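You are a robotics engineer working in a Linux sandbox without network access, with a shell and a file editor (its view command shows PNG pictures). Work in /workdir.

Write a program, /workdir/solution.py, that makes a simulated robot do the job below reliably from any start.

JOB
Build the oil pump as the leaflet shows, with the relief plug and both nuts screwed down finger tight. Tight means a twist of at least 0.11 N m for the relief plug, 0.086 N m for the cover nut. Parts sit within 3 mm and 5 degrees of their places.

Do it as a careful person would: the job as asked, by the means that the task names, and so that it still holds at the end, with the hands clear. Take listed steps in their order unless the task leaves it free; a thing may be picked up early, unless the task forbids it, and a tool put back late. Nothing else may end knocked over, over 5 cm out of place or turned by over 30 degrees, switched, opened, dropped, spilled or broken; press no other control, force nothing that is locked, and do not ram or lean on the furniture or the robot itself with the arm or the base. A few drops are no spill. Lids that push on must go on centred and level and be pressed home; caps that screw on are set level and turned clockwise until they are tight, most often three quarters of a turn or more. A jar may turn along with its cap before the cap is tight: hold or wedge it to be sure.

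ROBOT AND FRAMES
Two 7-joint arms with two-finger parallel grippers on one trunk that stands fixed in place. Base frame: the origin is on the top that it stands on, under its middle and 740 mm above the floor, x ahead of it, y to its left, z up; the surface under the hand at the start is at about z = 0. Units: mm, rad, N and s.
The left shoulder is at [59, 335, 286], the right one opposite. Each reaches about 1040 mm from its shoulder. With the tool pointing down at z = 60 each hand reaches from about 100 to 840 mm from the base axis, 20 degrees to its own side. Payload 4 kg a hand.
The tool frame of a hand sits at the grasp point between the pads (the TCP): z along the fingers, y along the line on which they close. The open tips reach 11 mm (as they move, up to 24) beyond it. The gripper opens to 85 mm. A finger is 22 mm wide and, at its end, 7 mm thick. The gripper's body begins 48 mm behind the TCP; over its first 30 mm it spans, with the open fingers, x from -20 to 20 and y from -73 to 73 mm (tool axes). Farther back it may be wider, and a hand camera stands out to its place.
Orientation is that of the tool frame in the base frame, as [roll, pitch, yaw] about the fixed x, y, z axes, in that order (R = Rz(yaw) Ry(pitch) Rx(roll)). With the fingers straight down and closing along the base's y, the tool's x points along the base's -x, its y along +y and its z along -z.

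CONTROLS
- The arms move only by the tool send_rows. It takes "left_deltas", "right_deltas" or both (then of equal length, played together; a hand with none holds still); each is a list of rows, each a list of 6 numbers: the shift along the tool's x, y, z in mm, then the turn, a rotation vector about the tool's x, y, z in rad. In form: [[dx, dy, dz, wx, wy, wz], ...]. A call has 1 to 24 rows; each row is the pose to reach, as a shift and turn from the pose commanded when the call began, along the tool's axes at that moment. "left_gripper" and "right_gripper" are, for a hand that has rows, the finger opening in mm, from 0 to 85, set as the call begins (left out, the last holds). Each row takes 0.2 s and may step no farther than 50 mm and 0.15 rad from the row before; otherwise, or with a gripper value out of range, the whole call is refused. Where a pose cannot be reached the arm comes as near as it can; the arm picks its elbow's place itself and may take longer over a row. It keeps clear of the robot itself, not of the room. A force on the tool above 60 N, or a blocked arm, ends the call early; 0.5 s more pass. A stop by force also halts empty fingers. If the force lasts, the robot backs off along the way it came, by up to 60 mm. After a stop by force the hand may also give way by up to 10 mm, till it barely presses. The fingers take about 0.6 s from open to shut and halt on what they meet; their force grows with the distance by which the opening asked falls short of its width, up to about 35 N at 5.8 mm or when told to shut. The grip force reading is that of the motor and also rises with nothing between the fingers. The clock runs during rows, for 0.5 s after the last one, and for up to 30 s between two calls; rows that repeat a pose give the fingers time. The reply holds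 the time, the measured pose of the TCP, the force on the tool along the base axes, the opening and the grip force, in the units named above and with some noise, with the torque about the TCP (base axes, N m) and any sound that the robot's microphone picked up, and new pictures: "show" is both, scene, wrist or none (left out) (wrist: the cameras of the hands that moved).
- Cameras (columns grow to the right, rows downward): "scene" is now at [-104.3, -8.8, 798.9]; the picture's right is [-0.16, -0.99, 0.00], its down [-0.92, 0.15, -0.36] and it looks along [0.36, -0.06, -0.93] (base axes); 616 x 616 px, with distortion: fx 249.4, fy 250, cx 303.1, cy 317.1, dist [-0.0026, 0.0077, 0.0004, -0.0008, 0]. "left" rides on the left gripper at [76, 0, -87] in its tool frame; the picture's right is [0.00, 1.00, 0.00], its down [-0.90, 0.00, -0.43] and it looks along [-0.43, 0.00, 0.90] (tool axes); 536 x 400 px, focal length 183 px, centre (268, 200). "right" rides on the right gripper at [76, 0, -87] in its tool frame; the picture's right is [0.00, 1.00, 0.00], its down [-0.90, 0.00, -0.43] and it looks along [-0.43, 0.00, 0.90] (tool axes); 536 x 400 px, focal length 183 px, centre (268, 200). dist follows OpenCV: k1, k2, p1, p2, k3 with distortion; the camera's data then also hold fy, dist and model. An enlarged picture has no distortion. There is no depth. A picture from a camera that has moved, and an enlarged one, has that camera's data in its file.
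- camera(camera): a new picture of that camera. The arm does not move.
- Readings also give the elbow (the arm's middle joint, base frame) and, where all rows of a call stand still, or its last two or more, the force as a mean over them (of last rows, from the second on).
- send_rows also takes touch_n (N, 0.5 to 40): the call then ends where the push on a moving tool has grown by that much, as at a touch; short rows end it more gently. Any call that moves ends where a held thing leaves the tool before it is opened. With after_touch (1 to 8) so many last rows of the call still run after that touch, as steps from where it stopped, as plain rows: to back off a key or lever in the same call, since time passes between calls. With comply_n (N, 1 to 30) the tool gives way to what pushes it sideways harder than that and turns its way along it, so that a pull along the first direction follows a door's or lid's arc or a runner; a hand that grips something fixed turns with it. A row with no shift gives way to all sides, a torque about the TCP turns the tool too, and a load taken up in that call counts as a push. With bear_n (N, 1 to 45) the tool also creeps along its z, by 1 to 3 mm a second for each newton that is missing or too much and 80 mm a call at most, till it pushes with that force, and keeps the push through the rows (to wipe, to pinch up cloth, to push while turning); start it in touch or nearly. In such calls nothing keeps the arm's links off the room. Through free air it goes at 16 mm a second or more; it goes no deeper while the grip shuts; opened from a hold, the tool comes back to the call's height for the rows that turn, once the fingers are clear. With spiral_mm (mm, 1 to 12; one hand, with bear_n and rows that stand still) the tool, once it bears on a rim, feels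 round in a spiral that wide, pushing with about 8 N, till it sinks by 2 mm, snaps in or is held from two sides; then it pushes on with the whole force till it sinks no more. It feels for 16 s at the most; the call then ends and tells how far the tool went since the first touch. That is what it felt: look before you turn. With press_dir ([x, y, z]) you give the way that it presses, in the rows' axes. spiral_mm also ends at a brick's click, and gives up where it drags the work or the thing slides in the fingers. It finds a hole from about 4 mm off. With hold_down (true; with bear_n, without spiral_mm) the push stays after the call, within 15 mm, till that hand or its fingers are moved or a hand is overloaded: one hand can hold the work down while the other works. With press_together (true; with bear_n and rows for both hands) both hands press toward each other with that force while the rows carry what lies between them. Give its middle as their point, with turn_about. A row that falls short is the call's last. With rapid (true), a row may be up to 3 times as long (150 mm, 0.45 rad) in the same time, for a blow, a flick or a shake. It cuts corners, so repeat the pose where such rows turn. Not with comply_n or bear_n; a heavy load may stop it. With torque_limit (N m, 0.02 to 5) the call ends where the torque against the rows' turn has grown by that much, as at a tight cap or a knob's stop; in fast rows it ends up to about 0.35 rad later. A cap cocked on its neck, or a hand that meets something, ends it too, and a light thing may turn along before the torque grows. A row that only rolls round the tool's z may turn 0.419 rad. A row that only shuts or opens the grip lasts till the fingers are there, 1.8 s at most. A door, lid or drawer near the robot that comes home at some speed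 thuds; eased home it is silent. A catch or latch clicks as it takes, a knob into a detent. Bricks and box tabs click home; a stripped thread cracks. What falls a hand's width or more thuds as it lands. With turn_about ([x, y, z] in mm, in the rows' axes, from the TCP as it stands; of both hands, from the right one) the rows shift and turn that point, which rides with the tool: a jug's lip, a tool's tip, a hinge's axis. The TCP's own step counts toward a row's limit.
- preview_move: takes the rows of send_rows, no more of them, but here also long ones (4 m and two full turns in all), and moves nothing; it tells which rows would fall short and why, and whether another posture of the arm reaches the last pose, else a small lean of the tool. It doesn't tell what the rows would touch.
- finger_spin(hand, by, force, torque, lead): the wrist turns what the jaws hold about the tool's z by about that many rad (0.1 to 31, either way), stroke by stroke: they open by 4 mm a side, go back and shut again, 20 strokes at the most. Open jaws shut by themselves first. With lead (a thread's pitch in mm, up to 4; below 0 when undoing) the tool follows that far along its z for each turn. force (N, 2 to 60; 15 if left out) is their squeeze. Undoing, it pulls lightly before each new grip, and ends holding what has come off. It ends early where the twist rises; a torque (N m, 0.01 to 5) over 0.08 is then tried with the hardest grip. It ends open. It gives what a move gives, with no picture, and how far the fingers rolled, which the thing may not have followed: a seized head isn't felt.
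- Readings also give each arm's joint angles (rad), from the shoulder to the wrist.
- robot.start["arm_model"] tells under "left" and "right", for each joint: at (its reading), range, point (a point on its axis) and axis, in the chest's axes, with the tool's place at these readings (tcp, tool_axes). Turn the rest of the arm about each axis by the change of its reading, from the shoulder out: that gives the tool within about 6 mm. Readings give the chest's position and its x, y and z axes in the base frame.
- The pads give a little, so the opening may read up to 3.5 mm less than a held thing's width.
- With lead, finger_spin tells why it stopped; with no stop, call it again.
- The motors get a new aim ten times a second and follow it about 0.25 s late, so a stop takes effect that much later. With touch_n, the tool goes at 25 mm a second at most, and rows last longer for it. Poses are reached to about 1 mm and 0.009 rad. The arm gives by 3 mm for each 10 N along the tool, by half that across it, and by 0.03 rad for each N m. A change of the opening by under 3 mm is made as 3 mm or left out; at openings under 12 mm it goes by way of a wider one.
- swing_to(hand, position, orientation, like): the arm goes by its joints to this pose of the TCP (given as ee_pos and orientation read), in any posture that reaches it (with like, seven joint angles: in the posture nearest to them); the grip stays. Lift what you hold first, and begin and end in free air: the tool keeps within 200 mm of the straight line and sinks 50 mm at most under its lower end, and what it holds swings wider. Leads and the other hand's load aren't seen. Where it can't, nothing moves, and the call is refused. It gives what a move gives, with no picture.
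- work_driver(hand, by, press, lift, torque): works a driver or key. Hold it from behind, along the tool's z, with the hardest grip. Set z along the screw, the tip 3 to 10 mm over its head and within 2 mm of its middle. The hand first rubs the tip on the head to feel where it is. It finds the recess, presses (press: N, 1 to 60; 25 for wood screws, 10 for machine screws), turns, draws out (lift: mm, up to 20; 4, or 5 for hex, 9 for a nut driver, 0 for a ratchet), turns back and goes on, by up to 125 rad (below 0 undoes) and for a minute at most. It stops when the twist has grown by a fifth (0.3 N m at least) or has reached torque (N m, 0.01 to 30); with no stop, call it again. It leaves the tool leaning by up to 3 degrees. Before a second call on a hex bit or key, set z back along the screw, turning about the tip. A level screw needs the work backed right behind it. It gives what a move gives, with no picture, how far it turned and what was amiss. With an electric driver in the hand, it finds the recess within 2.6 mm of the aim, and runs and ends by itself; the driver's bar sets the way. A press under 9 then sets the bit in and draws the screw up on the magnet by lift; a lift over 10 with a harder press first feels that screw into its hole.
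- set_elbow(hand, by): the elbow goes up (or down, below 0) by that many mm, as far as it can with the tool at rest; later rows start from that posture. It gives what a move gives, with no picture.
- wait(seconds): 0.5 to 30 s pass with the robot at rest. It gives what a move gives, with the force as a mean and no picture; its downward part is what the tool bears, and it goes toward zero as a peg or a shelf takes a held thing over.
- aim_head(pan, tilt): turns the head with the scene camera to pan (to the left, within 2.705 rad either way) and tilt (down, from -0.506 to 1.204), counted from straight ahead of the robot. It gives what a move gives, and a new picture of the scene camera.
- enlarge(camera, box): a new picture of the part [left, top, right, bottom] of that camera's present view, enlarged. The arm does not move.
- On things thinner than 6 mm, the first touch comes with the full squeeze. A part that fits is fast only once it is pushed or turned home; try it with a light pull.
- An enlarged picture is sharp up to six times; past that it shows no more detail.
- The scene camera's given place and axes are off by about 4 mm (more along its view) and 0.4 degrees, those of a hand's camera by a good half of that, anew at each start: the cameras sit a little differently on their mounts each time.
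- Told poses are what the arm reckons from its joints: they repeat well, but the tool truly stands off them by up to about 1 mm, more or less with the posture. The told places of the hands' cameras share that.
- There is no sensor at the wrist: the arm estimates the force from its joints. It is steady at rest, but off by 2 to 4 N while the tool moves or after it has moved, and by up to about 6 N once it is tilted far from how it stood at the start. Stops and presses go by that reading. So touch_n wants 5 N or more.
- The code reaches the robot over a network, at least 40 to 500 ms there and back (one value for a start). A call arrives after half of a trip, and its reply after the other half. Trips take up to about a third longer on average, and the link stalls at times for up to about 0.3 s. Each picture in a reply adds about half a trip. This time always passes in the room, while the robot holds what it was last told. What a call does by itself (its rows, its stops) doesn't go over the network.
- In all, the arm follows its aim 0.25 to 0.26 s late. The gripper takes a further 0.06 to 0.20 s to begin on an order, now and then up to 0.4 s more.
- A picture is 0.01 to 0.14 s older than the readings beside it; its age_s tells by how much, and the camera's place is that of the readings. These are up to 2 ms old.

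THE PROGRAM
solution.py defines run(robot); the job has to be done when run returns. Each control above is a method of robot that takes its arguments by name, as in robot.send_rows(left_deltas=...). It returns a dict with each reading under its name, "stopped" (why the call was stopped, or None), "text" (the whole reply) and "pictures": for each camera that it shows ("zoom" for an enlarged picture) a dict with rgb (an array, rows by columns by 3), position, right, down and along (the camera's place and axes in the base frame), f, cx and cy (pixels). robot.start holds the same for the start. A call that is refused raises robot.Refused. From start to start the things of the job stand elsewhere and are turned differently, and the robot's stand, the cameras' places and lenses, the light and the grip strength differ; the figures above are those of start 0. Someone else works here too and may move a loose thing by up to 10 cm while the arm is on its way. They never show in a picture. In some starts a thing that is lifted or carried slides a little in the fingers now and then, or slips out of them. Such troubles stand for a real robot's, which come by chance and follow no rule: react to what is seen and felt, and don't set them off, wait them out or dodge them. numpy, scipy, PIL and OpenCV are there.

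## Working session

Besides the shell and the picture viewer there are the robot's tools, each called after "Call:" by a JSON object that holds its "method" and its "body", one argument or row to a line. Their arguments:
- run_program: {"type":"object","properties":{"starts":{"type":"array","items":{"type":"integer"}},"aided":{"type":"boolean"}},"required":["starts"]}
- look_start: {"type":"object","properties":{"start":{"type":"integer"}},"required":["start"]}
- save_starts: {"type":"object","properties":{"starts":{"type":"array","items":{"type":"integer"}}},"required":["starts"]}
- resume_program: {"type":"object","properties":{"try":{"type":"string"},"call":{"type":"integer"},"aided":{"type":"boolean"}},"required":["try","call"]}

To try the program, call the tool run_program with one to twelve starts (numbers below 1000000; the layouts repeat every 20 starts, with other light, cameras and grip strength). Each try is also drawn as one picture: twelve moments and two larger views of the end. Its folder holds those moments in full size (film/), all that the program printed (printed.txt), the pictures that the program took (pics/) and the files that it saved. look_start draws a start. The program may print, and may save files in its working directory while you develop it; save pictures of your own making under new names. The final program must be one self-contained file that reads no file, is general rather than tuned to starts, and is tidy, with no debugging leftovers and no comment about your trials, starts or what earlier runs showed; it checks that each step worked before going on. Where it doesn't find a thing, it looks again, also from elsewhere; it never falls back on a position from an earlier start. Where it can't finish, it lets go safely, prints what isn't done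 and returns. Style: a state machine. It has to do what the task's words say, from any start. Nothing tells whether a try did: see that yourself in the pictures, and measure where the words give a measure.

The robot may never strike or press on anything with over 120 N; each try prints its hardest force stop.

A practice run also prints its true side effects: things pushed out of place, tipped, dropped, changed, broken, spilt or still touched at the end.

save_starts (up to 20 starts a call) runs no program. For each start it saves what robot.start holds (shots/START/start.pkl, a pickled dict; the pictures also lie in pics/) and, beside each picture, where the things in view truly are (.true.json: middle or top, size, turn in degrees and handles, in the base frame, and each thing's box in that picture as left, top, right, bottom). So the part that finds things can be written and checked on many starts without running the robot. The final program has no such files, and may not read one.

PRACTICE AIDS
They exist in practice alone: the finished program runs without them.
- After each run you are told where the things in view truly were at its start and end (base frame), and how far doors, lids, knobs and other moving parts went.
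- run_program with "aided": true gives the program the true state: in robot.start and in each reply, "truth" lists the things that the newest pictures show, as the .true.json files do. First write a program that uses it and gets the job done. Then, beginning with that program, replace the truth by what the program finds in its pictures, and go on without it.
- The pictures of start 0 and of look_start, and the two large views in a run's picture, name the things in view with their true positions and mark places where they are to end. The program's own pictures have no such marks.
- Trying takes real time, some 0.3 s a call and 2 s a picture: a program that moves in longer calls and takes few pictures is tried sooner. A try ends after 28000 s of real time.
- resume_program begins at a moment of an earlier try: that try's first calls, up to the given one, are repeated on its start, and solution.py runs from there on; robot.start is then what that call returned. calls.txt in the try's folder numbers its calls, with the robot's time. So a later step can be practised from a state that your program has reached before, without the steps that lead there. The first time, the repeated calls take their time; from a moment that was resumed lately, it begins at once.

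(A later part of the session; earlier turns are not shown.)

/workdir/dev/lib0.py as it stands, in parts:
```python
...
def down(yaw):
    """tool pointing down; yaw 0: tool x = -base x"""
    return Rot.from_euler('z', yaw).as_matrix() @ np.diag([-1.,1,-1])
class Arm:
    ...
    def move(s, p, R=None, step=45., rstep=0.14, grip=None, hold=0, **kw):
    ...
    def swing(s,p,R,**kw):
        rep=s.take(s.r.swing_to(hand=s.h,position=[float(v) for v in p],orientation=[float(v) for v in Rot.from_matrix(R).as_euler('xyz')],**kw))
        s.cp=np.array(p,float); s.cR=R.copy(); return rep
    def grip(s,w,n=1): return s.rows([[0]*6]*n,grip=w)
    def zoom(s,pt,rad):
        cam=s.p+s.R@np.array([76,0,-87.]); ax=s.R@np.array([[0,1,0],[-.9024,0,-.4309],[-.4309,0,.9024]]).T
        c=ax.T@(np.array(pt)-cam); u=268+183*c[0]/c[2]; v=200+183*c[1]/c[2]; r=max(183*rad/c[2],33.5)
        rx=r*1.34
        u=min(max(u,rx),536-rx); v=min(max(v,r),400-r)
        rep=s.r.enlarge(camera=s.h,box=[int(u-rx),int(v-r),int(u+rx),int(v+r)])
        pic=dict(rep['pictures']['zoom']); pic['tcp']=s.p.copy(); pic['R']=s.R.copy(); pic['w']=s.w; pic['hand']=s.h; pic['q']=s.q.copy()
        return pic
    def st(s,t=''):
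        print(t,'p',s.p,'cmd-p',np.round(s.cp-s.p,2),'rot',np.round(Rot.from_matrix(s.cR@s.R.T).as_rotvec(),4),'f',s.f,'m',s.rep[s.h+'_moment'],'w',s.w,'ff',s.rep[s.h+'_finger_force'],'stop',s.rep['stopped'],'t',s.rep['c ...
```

View /workdir/dev/v.png

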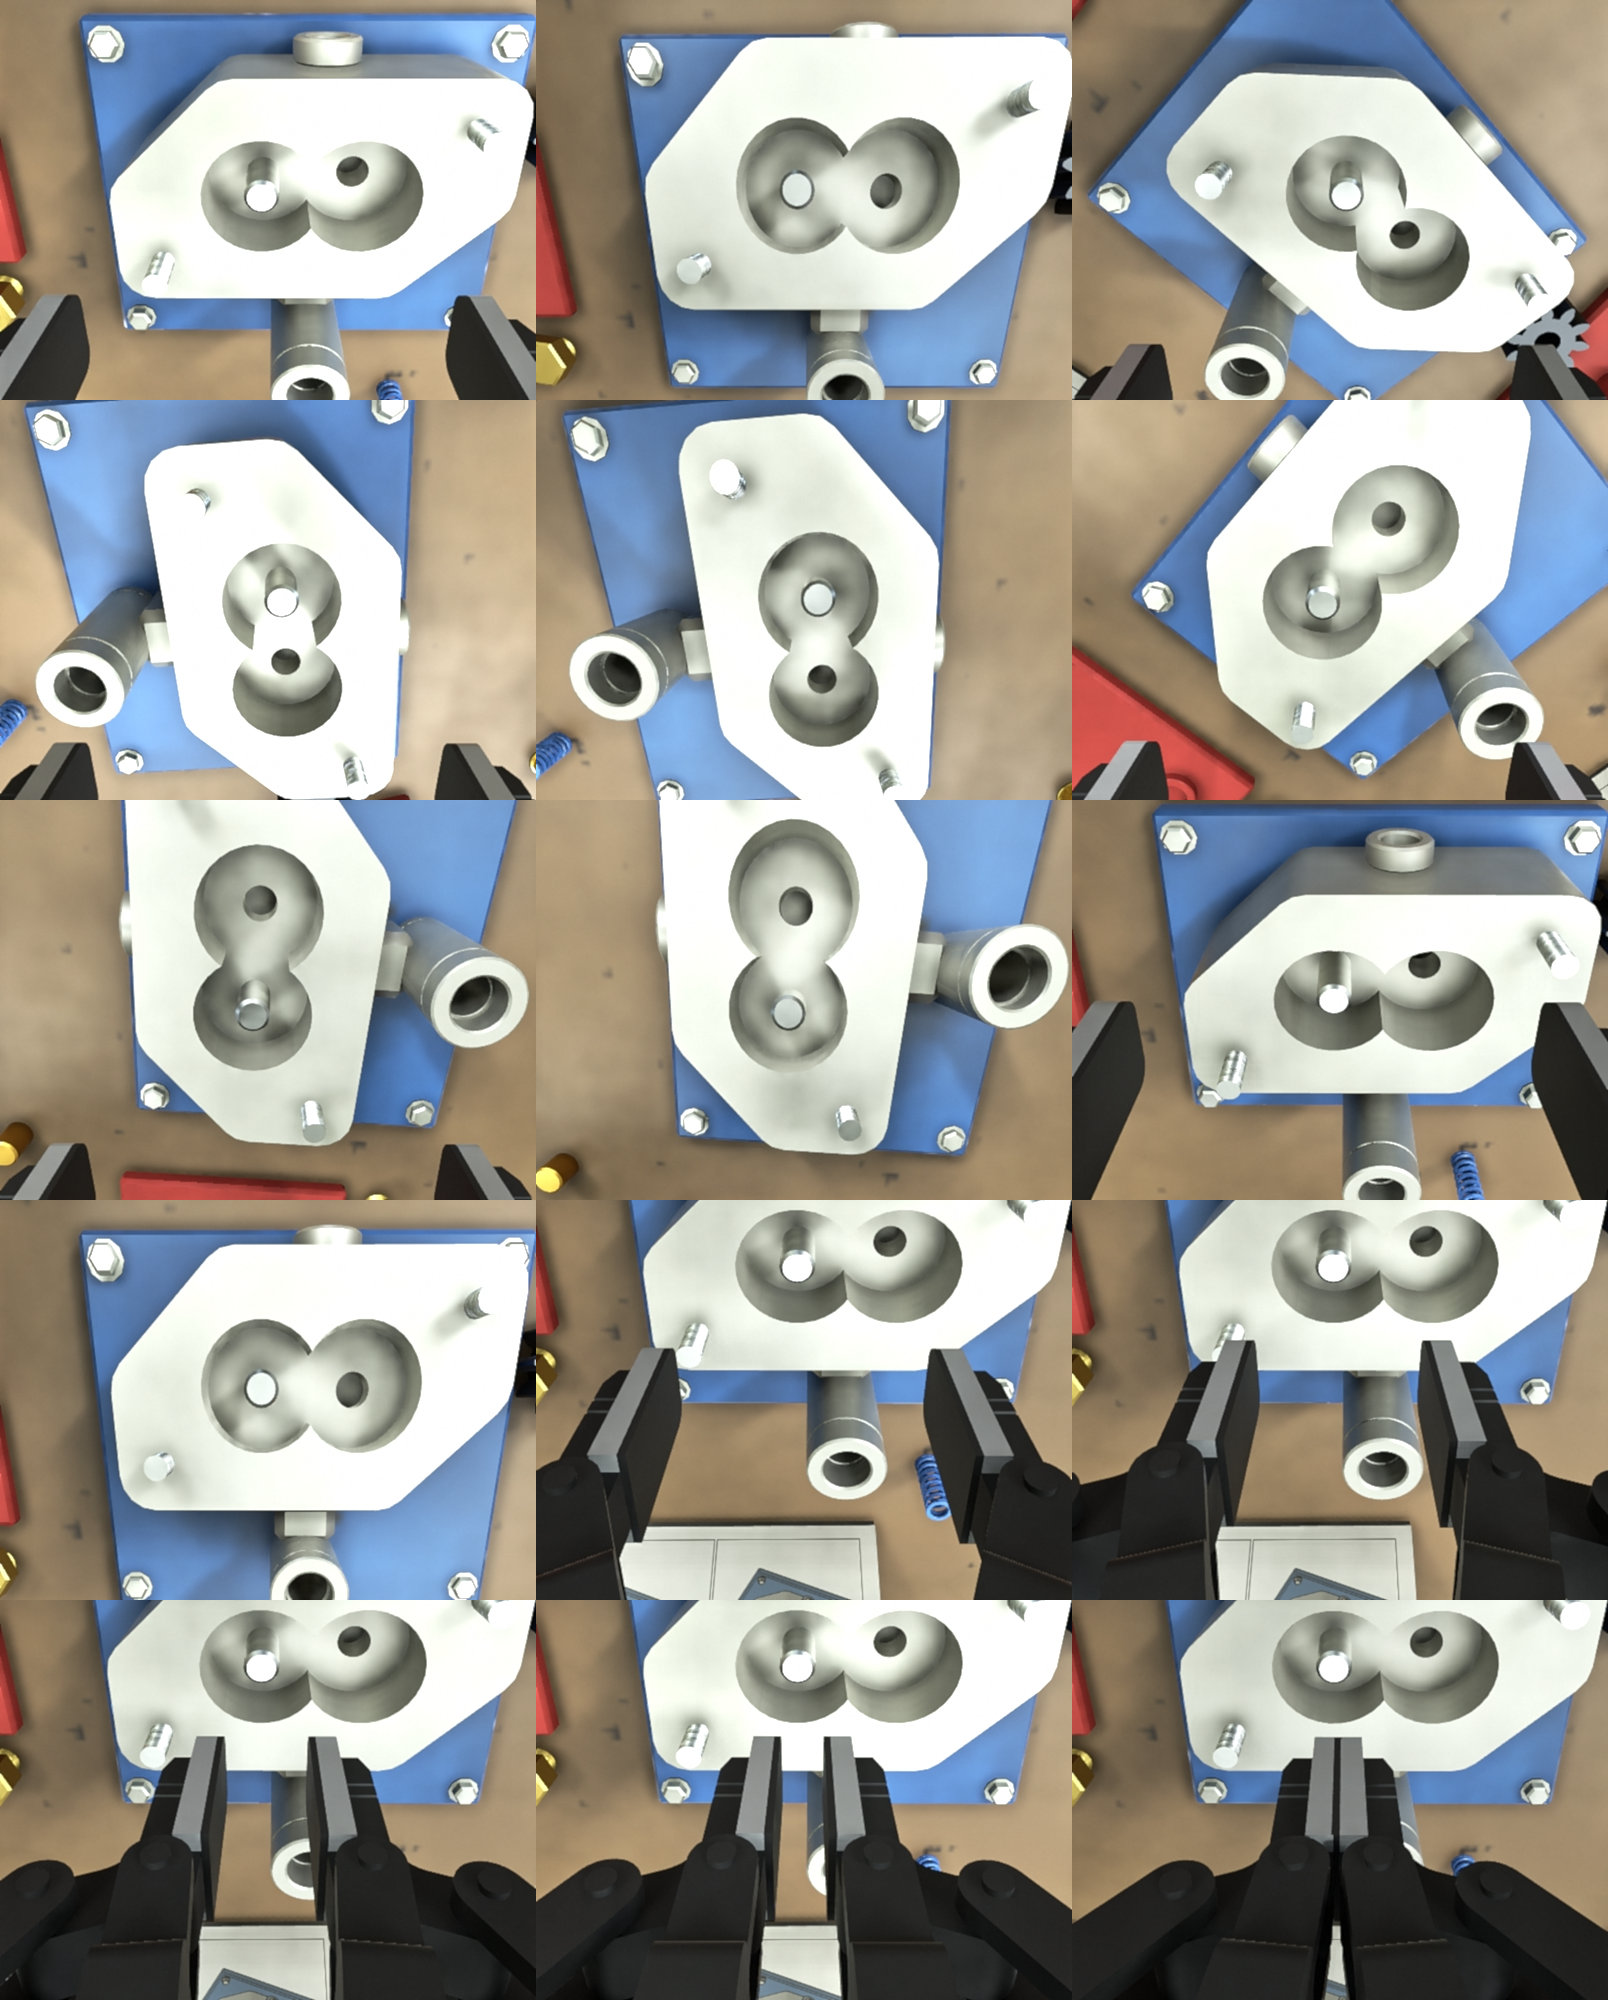

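```bash
cd /workdir; cat > dev/e2.py <<'E'
def run(robot):
    a=Arm(robot,'right'); l=Arm(robot,'left')
    print(robot.start['truth'] if 'truth' in robot.start else None)
    l.swing([300,480,330],down(0))
    out={}
    a.move([305,-85,300],down(0))
    for name,P,rad,z in [('drive',[188,187,43],45,125),('nut1',[165,30,6],15,70),('idler',[290,37,13],28,100),('cover',[540,78,14],72,100),('spring',[440,-20,16],22,110),('plug',[375,-215,11],20,110),('plunger',[183,-181,10],16,70)]:
        P=np.array(P,float); out[name]=[]
        a.move([a.cp[0],a.cp[1],150],down(0))
        a.move([P[0],P[1],150],down(0))
        for yaw,off in [(0,-35),(0,55),(0.8,0),(-0.8,0),(-1.3,-25)]:
            if name in('cover','spring') and yaw<-1: yaw=0.4
            if name in('cover','spring','plug') and off>20: off=15
            R=down(yaw); p=np.r_[P[:2],z]-R[:,0]*off
            a.move(p,R,hold=3)
            out[name].append(a.zoom(P,rad))
    a.move([a.cp[0],a.cp[1],150],down(0))
    a.move([330,-100,300],down(0))
    # the hand itself, seen by the other one
    out['hand']=[]
    R=Rot.from_euler('x',-1.1).as_matrix()@down(np.pi/2)
    l.swing([330,150,400],R); l.st('l')
    for yaw in (0,np.pi/2):
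        a.move([330,-100,300],down(-yaw),hold=3)
        out['hand'].append((l.zoom([330,-100,380],130),a.p.copy(),a.R.copy()))
    a.grip(0,3)
    out['hand'].append((l.zoom([330,-100,380],130),a.p.copy(),a.R.copy()))
    pickle.dump(out,open('e2.pkl','wb'))
E
cat dev/lib0.py dev/e2.py > solution.py
```

```text
(no output)
```

Call:
{"method": "run_program", "body": {
  "starts": [0],
  "aided": true
}}

```text
start 0: the program ran to its end; ended at 173 s after 95 calls; force stops 0; side effects: none; picture: runs/005_start0/film.png
truly, at the start (base frame, mm): drive gear middle [188.0, 187.0, 43.0], turned -170.0 degrees; idler gear middle [290.0, 37.0, 13.0], turned 164.0 degrees; relief plunger middle [183.0, -181.0, 10.0], turned -166.0 degrees; relief spring middle [440.0, -20.0, 16.0], turned 156.0 degrees; pump cover middle [540.0, 78.0, 14.0], turned 136.0 degrees; relief plug middle [375.0, -215.0, 11.0], turned -99.0 degrees; cover nut middle [165.0, 30.0, 6.0], turned -73.0 degrees; cover nut middle [376.0, -382.0, 6.0], turned -76.0 degrees; leaflet middle [581.0, -255.0, 133.0], turned -89.0 degrees; relief valve holder middle [295.0, -285.0, 11.0], turned -90.0 degrees; pump gear holder middle [272.0, 141.0, 13.0], turned -77.0 degrees; oil filter middle [680.0, 330.0, 55.0], turned -90.0 degrees; engine oil bottle middle [670.0, 450.0, 112.0], turned -82.0 degrees; brake cleaner can middle [680.0, -600.0, 108.0], turned -70.0 degrees
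truly, at the end (base frame, mm): drive gear middle [188.0, 187.0, 43.0], turned -170.0 degrees; idler gear middle [290.0, 37.0, 13.0], turned 164.0 degrees; relief plunger middle [183.0, -181.0, 10.0], turned -166.0 degrees; relief spring middle [440.0, -20.0, 16.0], turned 156.0 degrees; pump cover middle [540.0, 78.0, 14.0], turned 136.0 degrees; relief plug middle [375.0, -215.0, 11.0], turned -99.0 degrees; cover nut middle [165.0, 30.0, 6.0], turned -73.0 degrees; cover nut middle [376.0, -382.0, 6.0], turned -76.0 degrees; leaflet middle [581.0, -255.0, 133.0], turned -89.0 degrees; relief valve holder middle [295.0, -285.0, 11.0], turned -90.0 degrees; pump gear holder middle [272.0, 141.0, 13.0], turned -77.0 degrees
[{'name': 'drive gear', 'centre': [188.0, 187.0, 43.0], 'size': [40.0, 38.0, 86.0], 'yaw': -170.0, 'tilt': 0, 'foot_top_z': [0.0, 86.0]}, {'name': 'idler gear', 'centre': [290.0, 37.0, 13.0], 'size': [40.0, 38.0, 25.0], 'yaw': 164.0, 'tilt': 0, 'foot_top_z': [0.0, 25.0]}, {'name': 'relief plunger', 'centre': [183.0, -181.0, 10.0], 'size': [14.0, 14.0, 20.0], 'yaw': -166.0, 'tilt': 0, 'foot_top_z': [0.0, 20.0]}, {'name': 'relief spring', 'centre': [440.0, -20.0, 16.0], 'size': [13.0, 13.0, 32.0], 'yaw': 156.0, 'tilt': 0, 'foot_top_z': [0.0, 32.0]}, {'name': 'pump cover', 'centre': [540.0, 78.0, 14.0], 'size': [136.0, 80.0, 28.0], 'yaw': 136.0, 'tilt': 0, 'foot_top_z': [0.0, 28.0]}, {'name': 'relief plug', 'centre': [375.0, -215.0, 11.0], 'size': [25.0, 22.0, 21.0], 'yaw': -99.0, 'tilt': 0, 'foot_top_z': [0.0, 21.0]}, {'name': 'cover nut', 'centre': [165.0, 30.0, 6.0], 'size': [17.0, 17.0, 12.0], 'yaw': -73.0, 'tilt': 0, 'foot_top_z': [0.0, 12.0]}, {'name': 'cover nut', 'centre': [376.0, -382.0, 6.0], 'size': [17.0, 17.0, 12.0], 'yaw': -76.0, 'tilt':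 0, 'foot_top_z': [0.0, 12.0]}, {'name': 'leaflet', 'centre': [581.0, -255.0, 133.0], 'size': [420.0, 193.0, 265.0], 'yaw': -89.0, 'tilt': 0, 'foot_top_z': [0.0, 265.0]}, {'name': 'relief valve holder', 'centre': [295.0, -285.0, 11.0], 'size': [170.0, 120.0, 22.0], 'yaw': -90.0, 'tilt': 0, 'foot_top_z': [0.0, 22.0]}, {'name': 'pump gear holder', 'centre': [272.0, 141.0, 13.0], 'size': [170.0, 110.0, 26.0], 'yaw': -77.0, 'tilt': 0, 'foot_top_z': [0.0, 26.0]}, {'name': 'oil filter', 'centre': [680.0, 330.0, 55.0], 'size': [82.0, 82.0, 109.0], 'yaw': -90.0, 'tilt': 0, 'foot_top_z': [0.0, 109.0]}, {'name': 'engine oil bottle', 'centre': [670.0, 450.0, 112.0], 'size': [100.0, 60.0, 224.0], 'yaw': -82.0, 'tilt': 0, 'foot_top_z': [0.0, 224.0]}, {'name': 'brake cleaner can', 'centre': [680.0, -600.0, 108.0], 'size': [65.0, 65.0, 215.0], 'yaw': -70.0, 'tilt': 0, 'foot_top_z': [0.0, 215.0]}]
l p [330.1 150.  400.1] cmd-p [-0.1  0.  -0.1] rot [-0.004   0.0007  0.0008] f [-4.5  0.8 -0.5] m [-0.24, -0.26, 0.49] w 85.1 ff 0.1 stop None t 163.5
```

```bash
cd /workdir; d=$(ls -d runs/* | tail -1); head -c 600 $d/printed.txt; python3 - <<E
import pickle,cv2,numpy as np,glob
P=pickle.load(open('$d/e2.pkl','rb'))
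rows=[np.hstack([cv2.resize(p['rgb'][:,68:468,::-1],(300,300),interpolation=cv2.INTER_AREA) for p in v]) for k,v in P.items() if k!='hand']
cv2.imwrite('dev/v.png',np.vstack(rows))
cv2.imwrite('dev/v2.png',np.hstack([p[0]['rgb'][...,::-1] for p in P['hand']]))
E
```

```text
[{'name': 'drive gear', 'centre': [188.0, 187.0, 43.0], 'size': [40.0, 38.0, 86.0], 'yaw': -170.0, 'tilt': 0, 'foot_top_z': [0.0, 86.0]}, {'name': 'idler gear', 'centre': [290.0, 37.0, 13.0], 'size': [40.0, 38.0, 25.0], 'yaw': 164.0, 'tilt': 0, 'foot_top_z': [0.0, 25.0]}, {'name': 'relief plunger', 'centre': [183.0, -181.0, 10.0], 'size': [14.0, 14.0, 20.0], 'yaw': -166.0, 'tilt': 0, 'foot_top_z': [0.0, 20.0]}, {'name': 'relief spring', 'centre': [440.0, -20.0, 16.0], 'size': [13.0, 13.0, 32.0], 'yaw': 156.0, 'tilt': 0, 'foot_top_z': [0.0, 32.0]}, {'name': 'pump cover', 'centre': [540.0, 78.0,
```

View /workdir/dev/v.png

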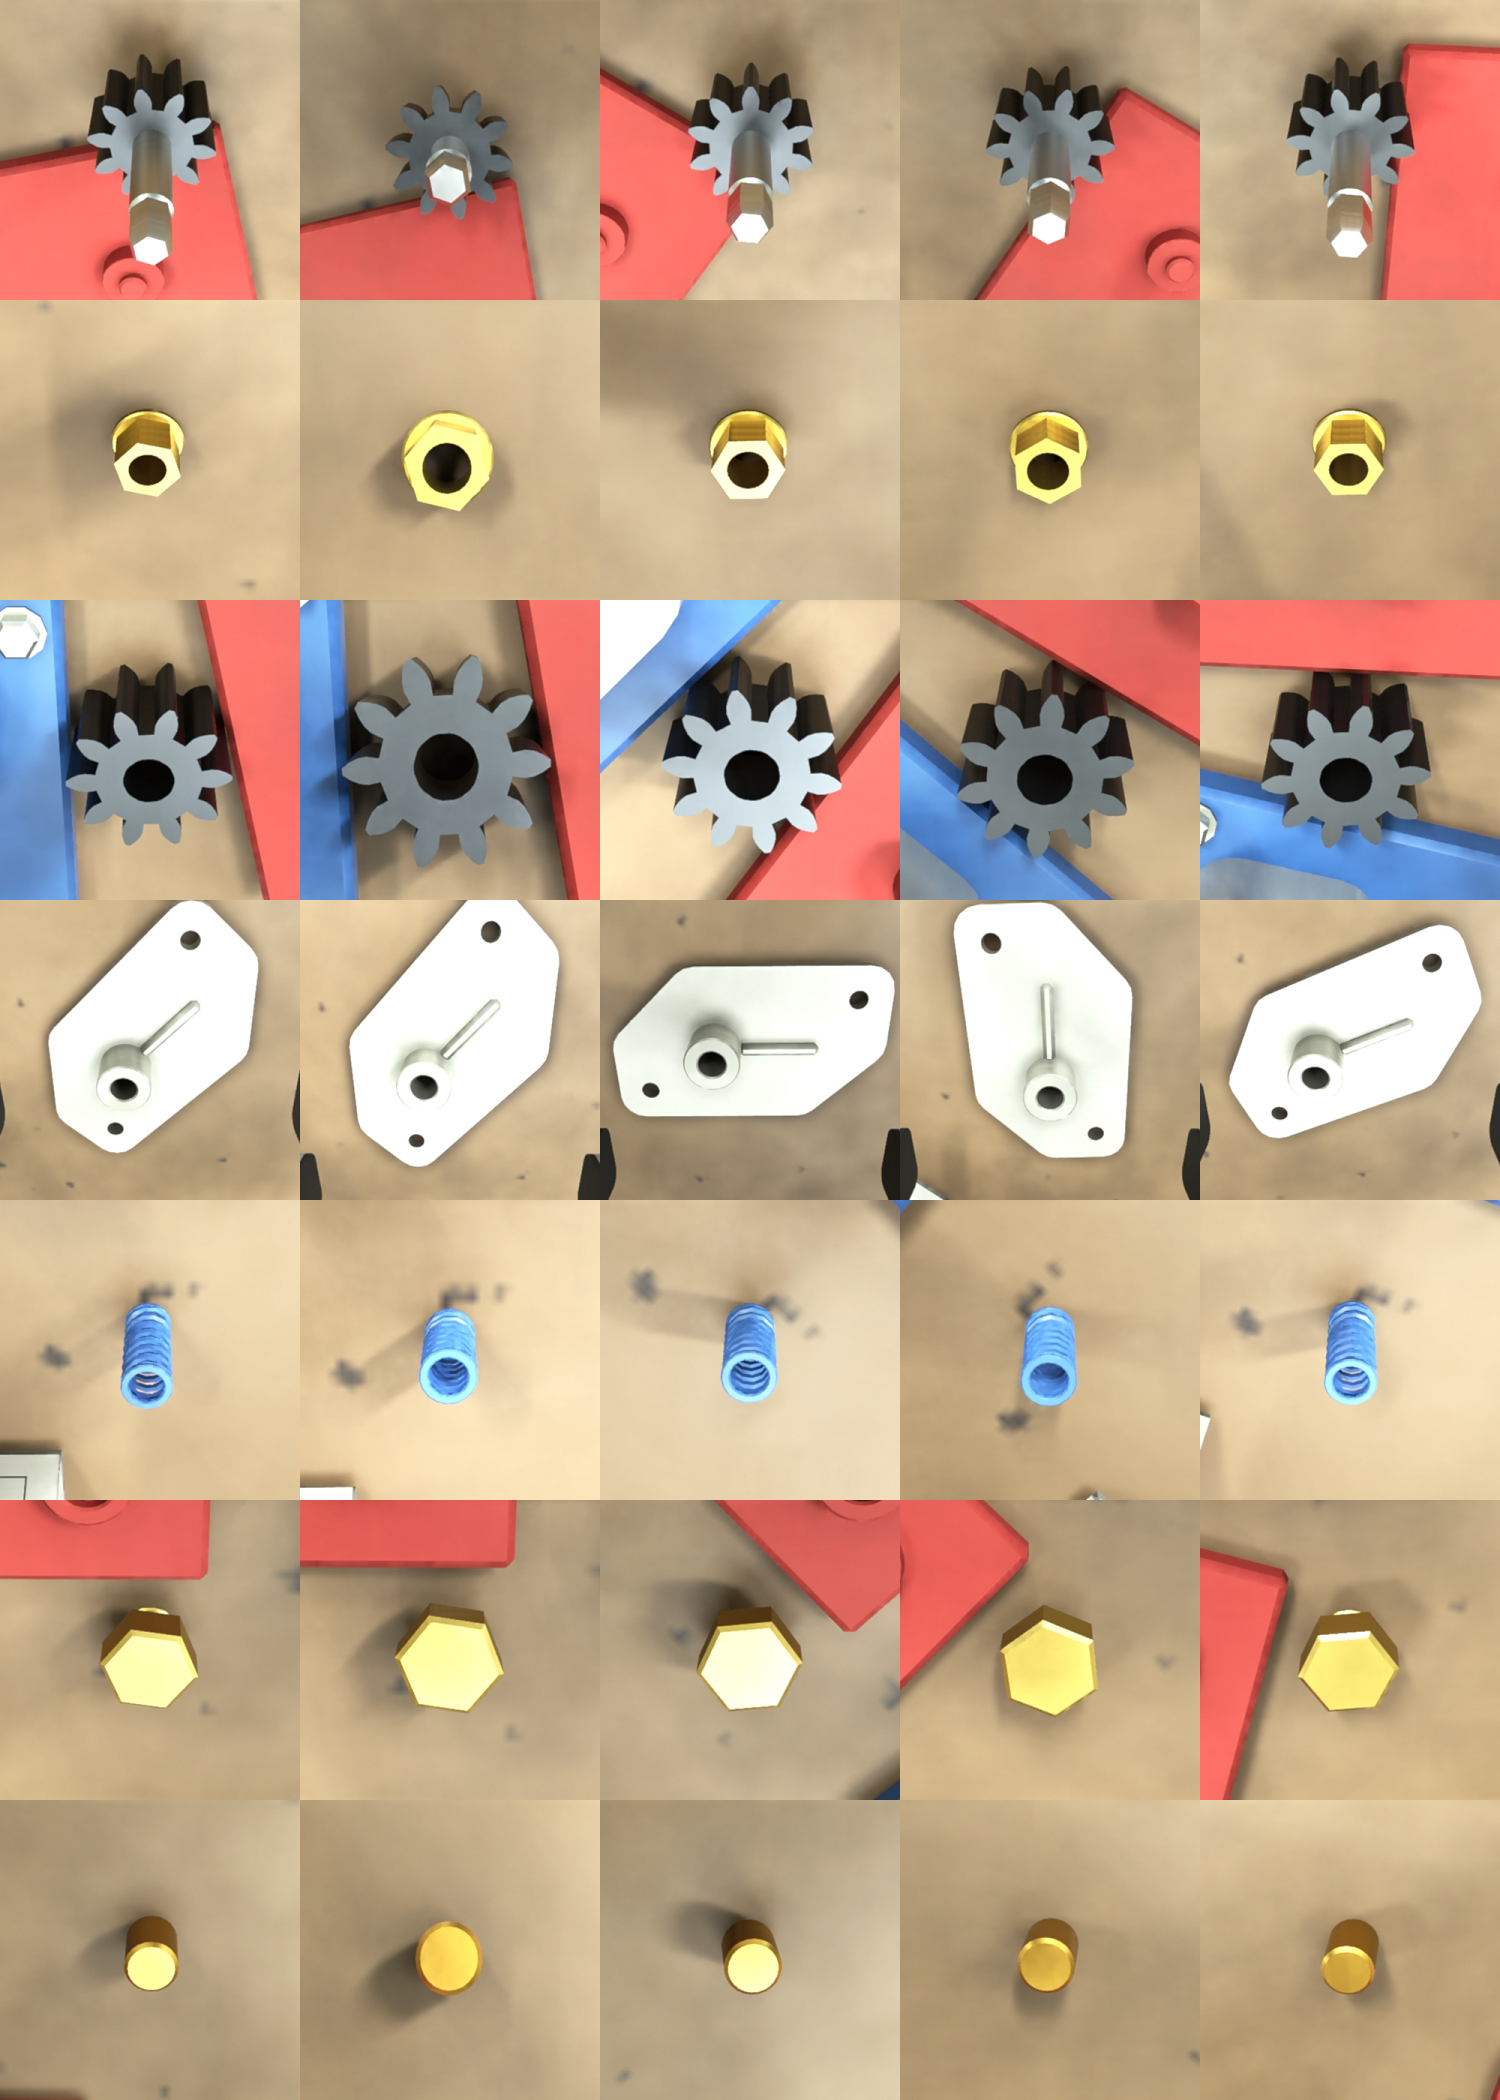

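View /workdir/dev/v2.png

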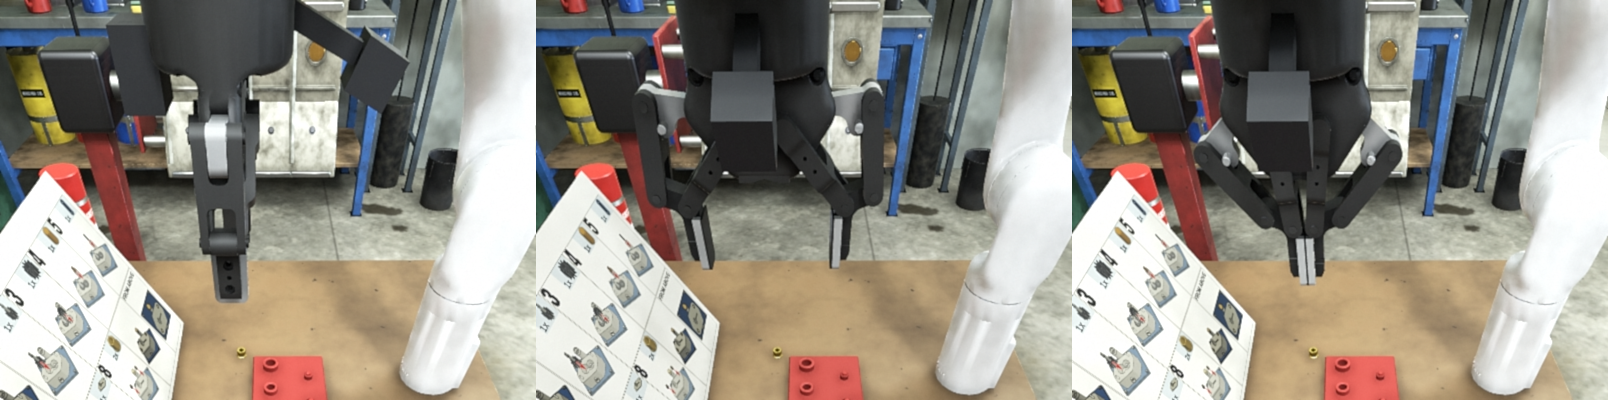

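```bash
cd /workdir; cat > dev/tri.py <<'E'
import pickle,cv2,numpy as np
def ray(p,u,v): 
    d=p['right']*(u-p['cx'])/p['f']+p['down']*(v-p['cy'])/p['f']+p['along']; return p['position'],d/np.linalg.norm(d)
def tri(obs):
    A=np.zeros((3,3));b=np.zeros(3)
    for p,u,v in obs:
        o,d=ray(p,u,v);M=np.eye(3)-np.outer(d,d);A+=M;b+=M@o
    return np.linalg.solve(A,b).round(1)
def ortho(p,c,z,half,res,yaw=0):
    g=np.arange(-half[0],half[0]+1e-6,res);h=np.arange(half[1],-half[1]-1e-6,-res)
    X,Y=np.meshgrid(g,h);cs,sn=np.cos(yaw),np.sin(yaw)
    W=np.stack([c[0]+cs*X-sn*Y,c[1]+sn*X+cs*Y,np.full_like(X,z)],-1)-p['position']
    zz=W@p['along'];u=W@p['right']/zz*p['f']+p['cx'];v=W@p['down']/zz*p['f']+p['cy']
    im=cv2.remap(p['rgb'][...,::-1].copy(),u.astype('f4'),v.astype('f4'),cv2.INTER_CUBIC)
    return im
def grid(im,half,res,step=10):
    im=im.copy()
    for x in range(-int(half[0]//step)*step,int(half[0])+1,step):
        u=int(round((x+half[0])/res)); im[::3,min(u,im.shape[1]-1)]=(0,0,255); cv2.putText(im,str(x),(u,12),0,.4,(0,0,0))
    for y in range(-int(half[1]//step)*step,int(half[1])+1,step):
        v=int(round((half[1]-y)/res)); im[min(v,im.shape[0]-1),::3]=(0,0,255); cv2.putText(im,str(y),(0,v),0,.4,(0,0,0))
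    return im
E
python3 - <<'E'
import sys; sys.path.insert(0,'dev')
from tri import *
P=pickle.load(open('runs/004_start0/e1.pkl','rb'))
def o(i,x,y): return (P[i],x-536*(i%3),y-400*(i//3))
print('pin',tri([o(0,261,196),o(1,796,189),o(2,1346,194),o(3,282,601),o(6,252,1013),o(8,1333,998),o(9,261,1388)]))
print('bore',tri([o(0,352,171),o(1,886,190),o(2,1404,235),o(3,285,661),o(6,260,903),o(9,352,1390)]))
print('tower',tri([o(2,1245,375),o(3,80,688),o(4,615,671),o(5,1501,724),o(6,478,1002),o(7,1017,976)]))
print('stud',tri([o(1,692,269),o(2,1211,183),o(4,724,474),o(6,314,1131),o(7,849,1125),o(9,157,1467)]))
print('cusp',tri([o(0,310,228),o(1,843,226),o(8,1383,1029),o(9,311,1424)]))
print('bolt',tri([o(0,104,45),o(1,641,63),o(3,50,430),o(8,1176,838),o(9,104,1258)]))
print('bolt',tri([o(0,141,317),o(1,684,372),o(2,1112,198),o(6,421,1113),o(9,135,1586)]))
print('plate corner',tri([o(0,81,14),o(1,621,38),o(3,26,406),o(8,1154,813),o(9,80,1233)]))
im=ortho(P[9],(305,-68),52,(90,80),.2,-np.pi/2)
Q=pickle.load(open('runs/005_start0/e2.pkl','rb'))
i2=ortho(Q['idler'][1],(290,37),25,(24,24),.06,np.radians(164))
i3=ortho(Q['cover'][1],(540,78),8,(72,45),.2,np.radians(136))
i2=grid(i2,(24,24),.06,5)
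a=grid(im,(90,80),.2); b=grid(i3,(72,45),.2)
cv2.imwrite('dev/v.png',np.hstack([a,i2[:801]]))
cv2.imwrite('dev/v2.png',b)
E
```

```text
pin [301.3 -88.2  55.2]
bore [301.5 -54.7  33.4]
tower [365.2 -71.8  79.9]
stud [ 324.6 -122.1   72.8]
cusp [313.5 -71.6  54.8]
bolt [ 273.4 -125.9  108.6]
bolt [ 382.5 -146.9   14. ]
plate corner [ 268.3 -125.3  126.3]
```

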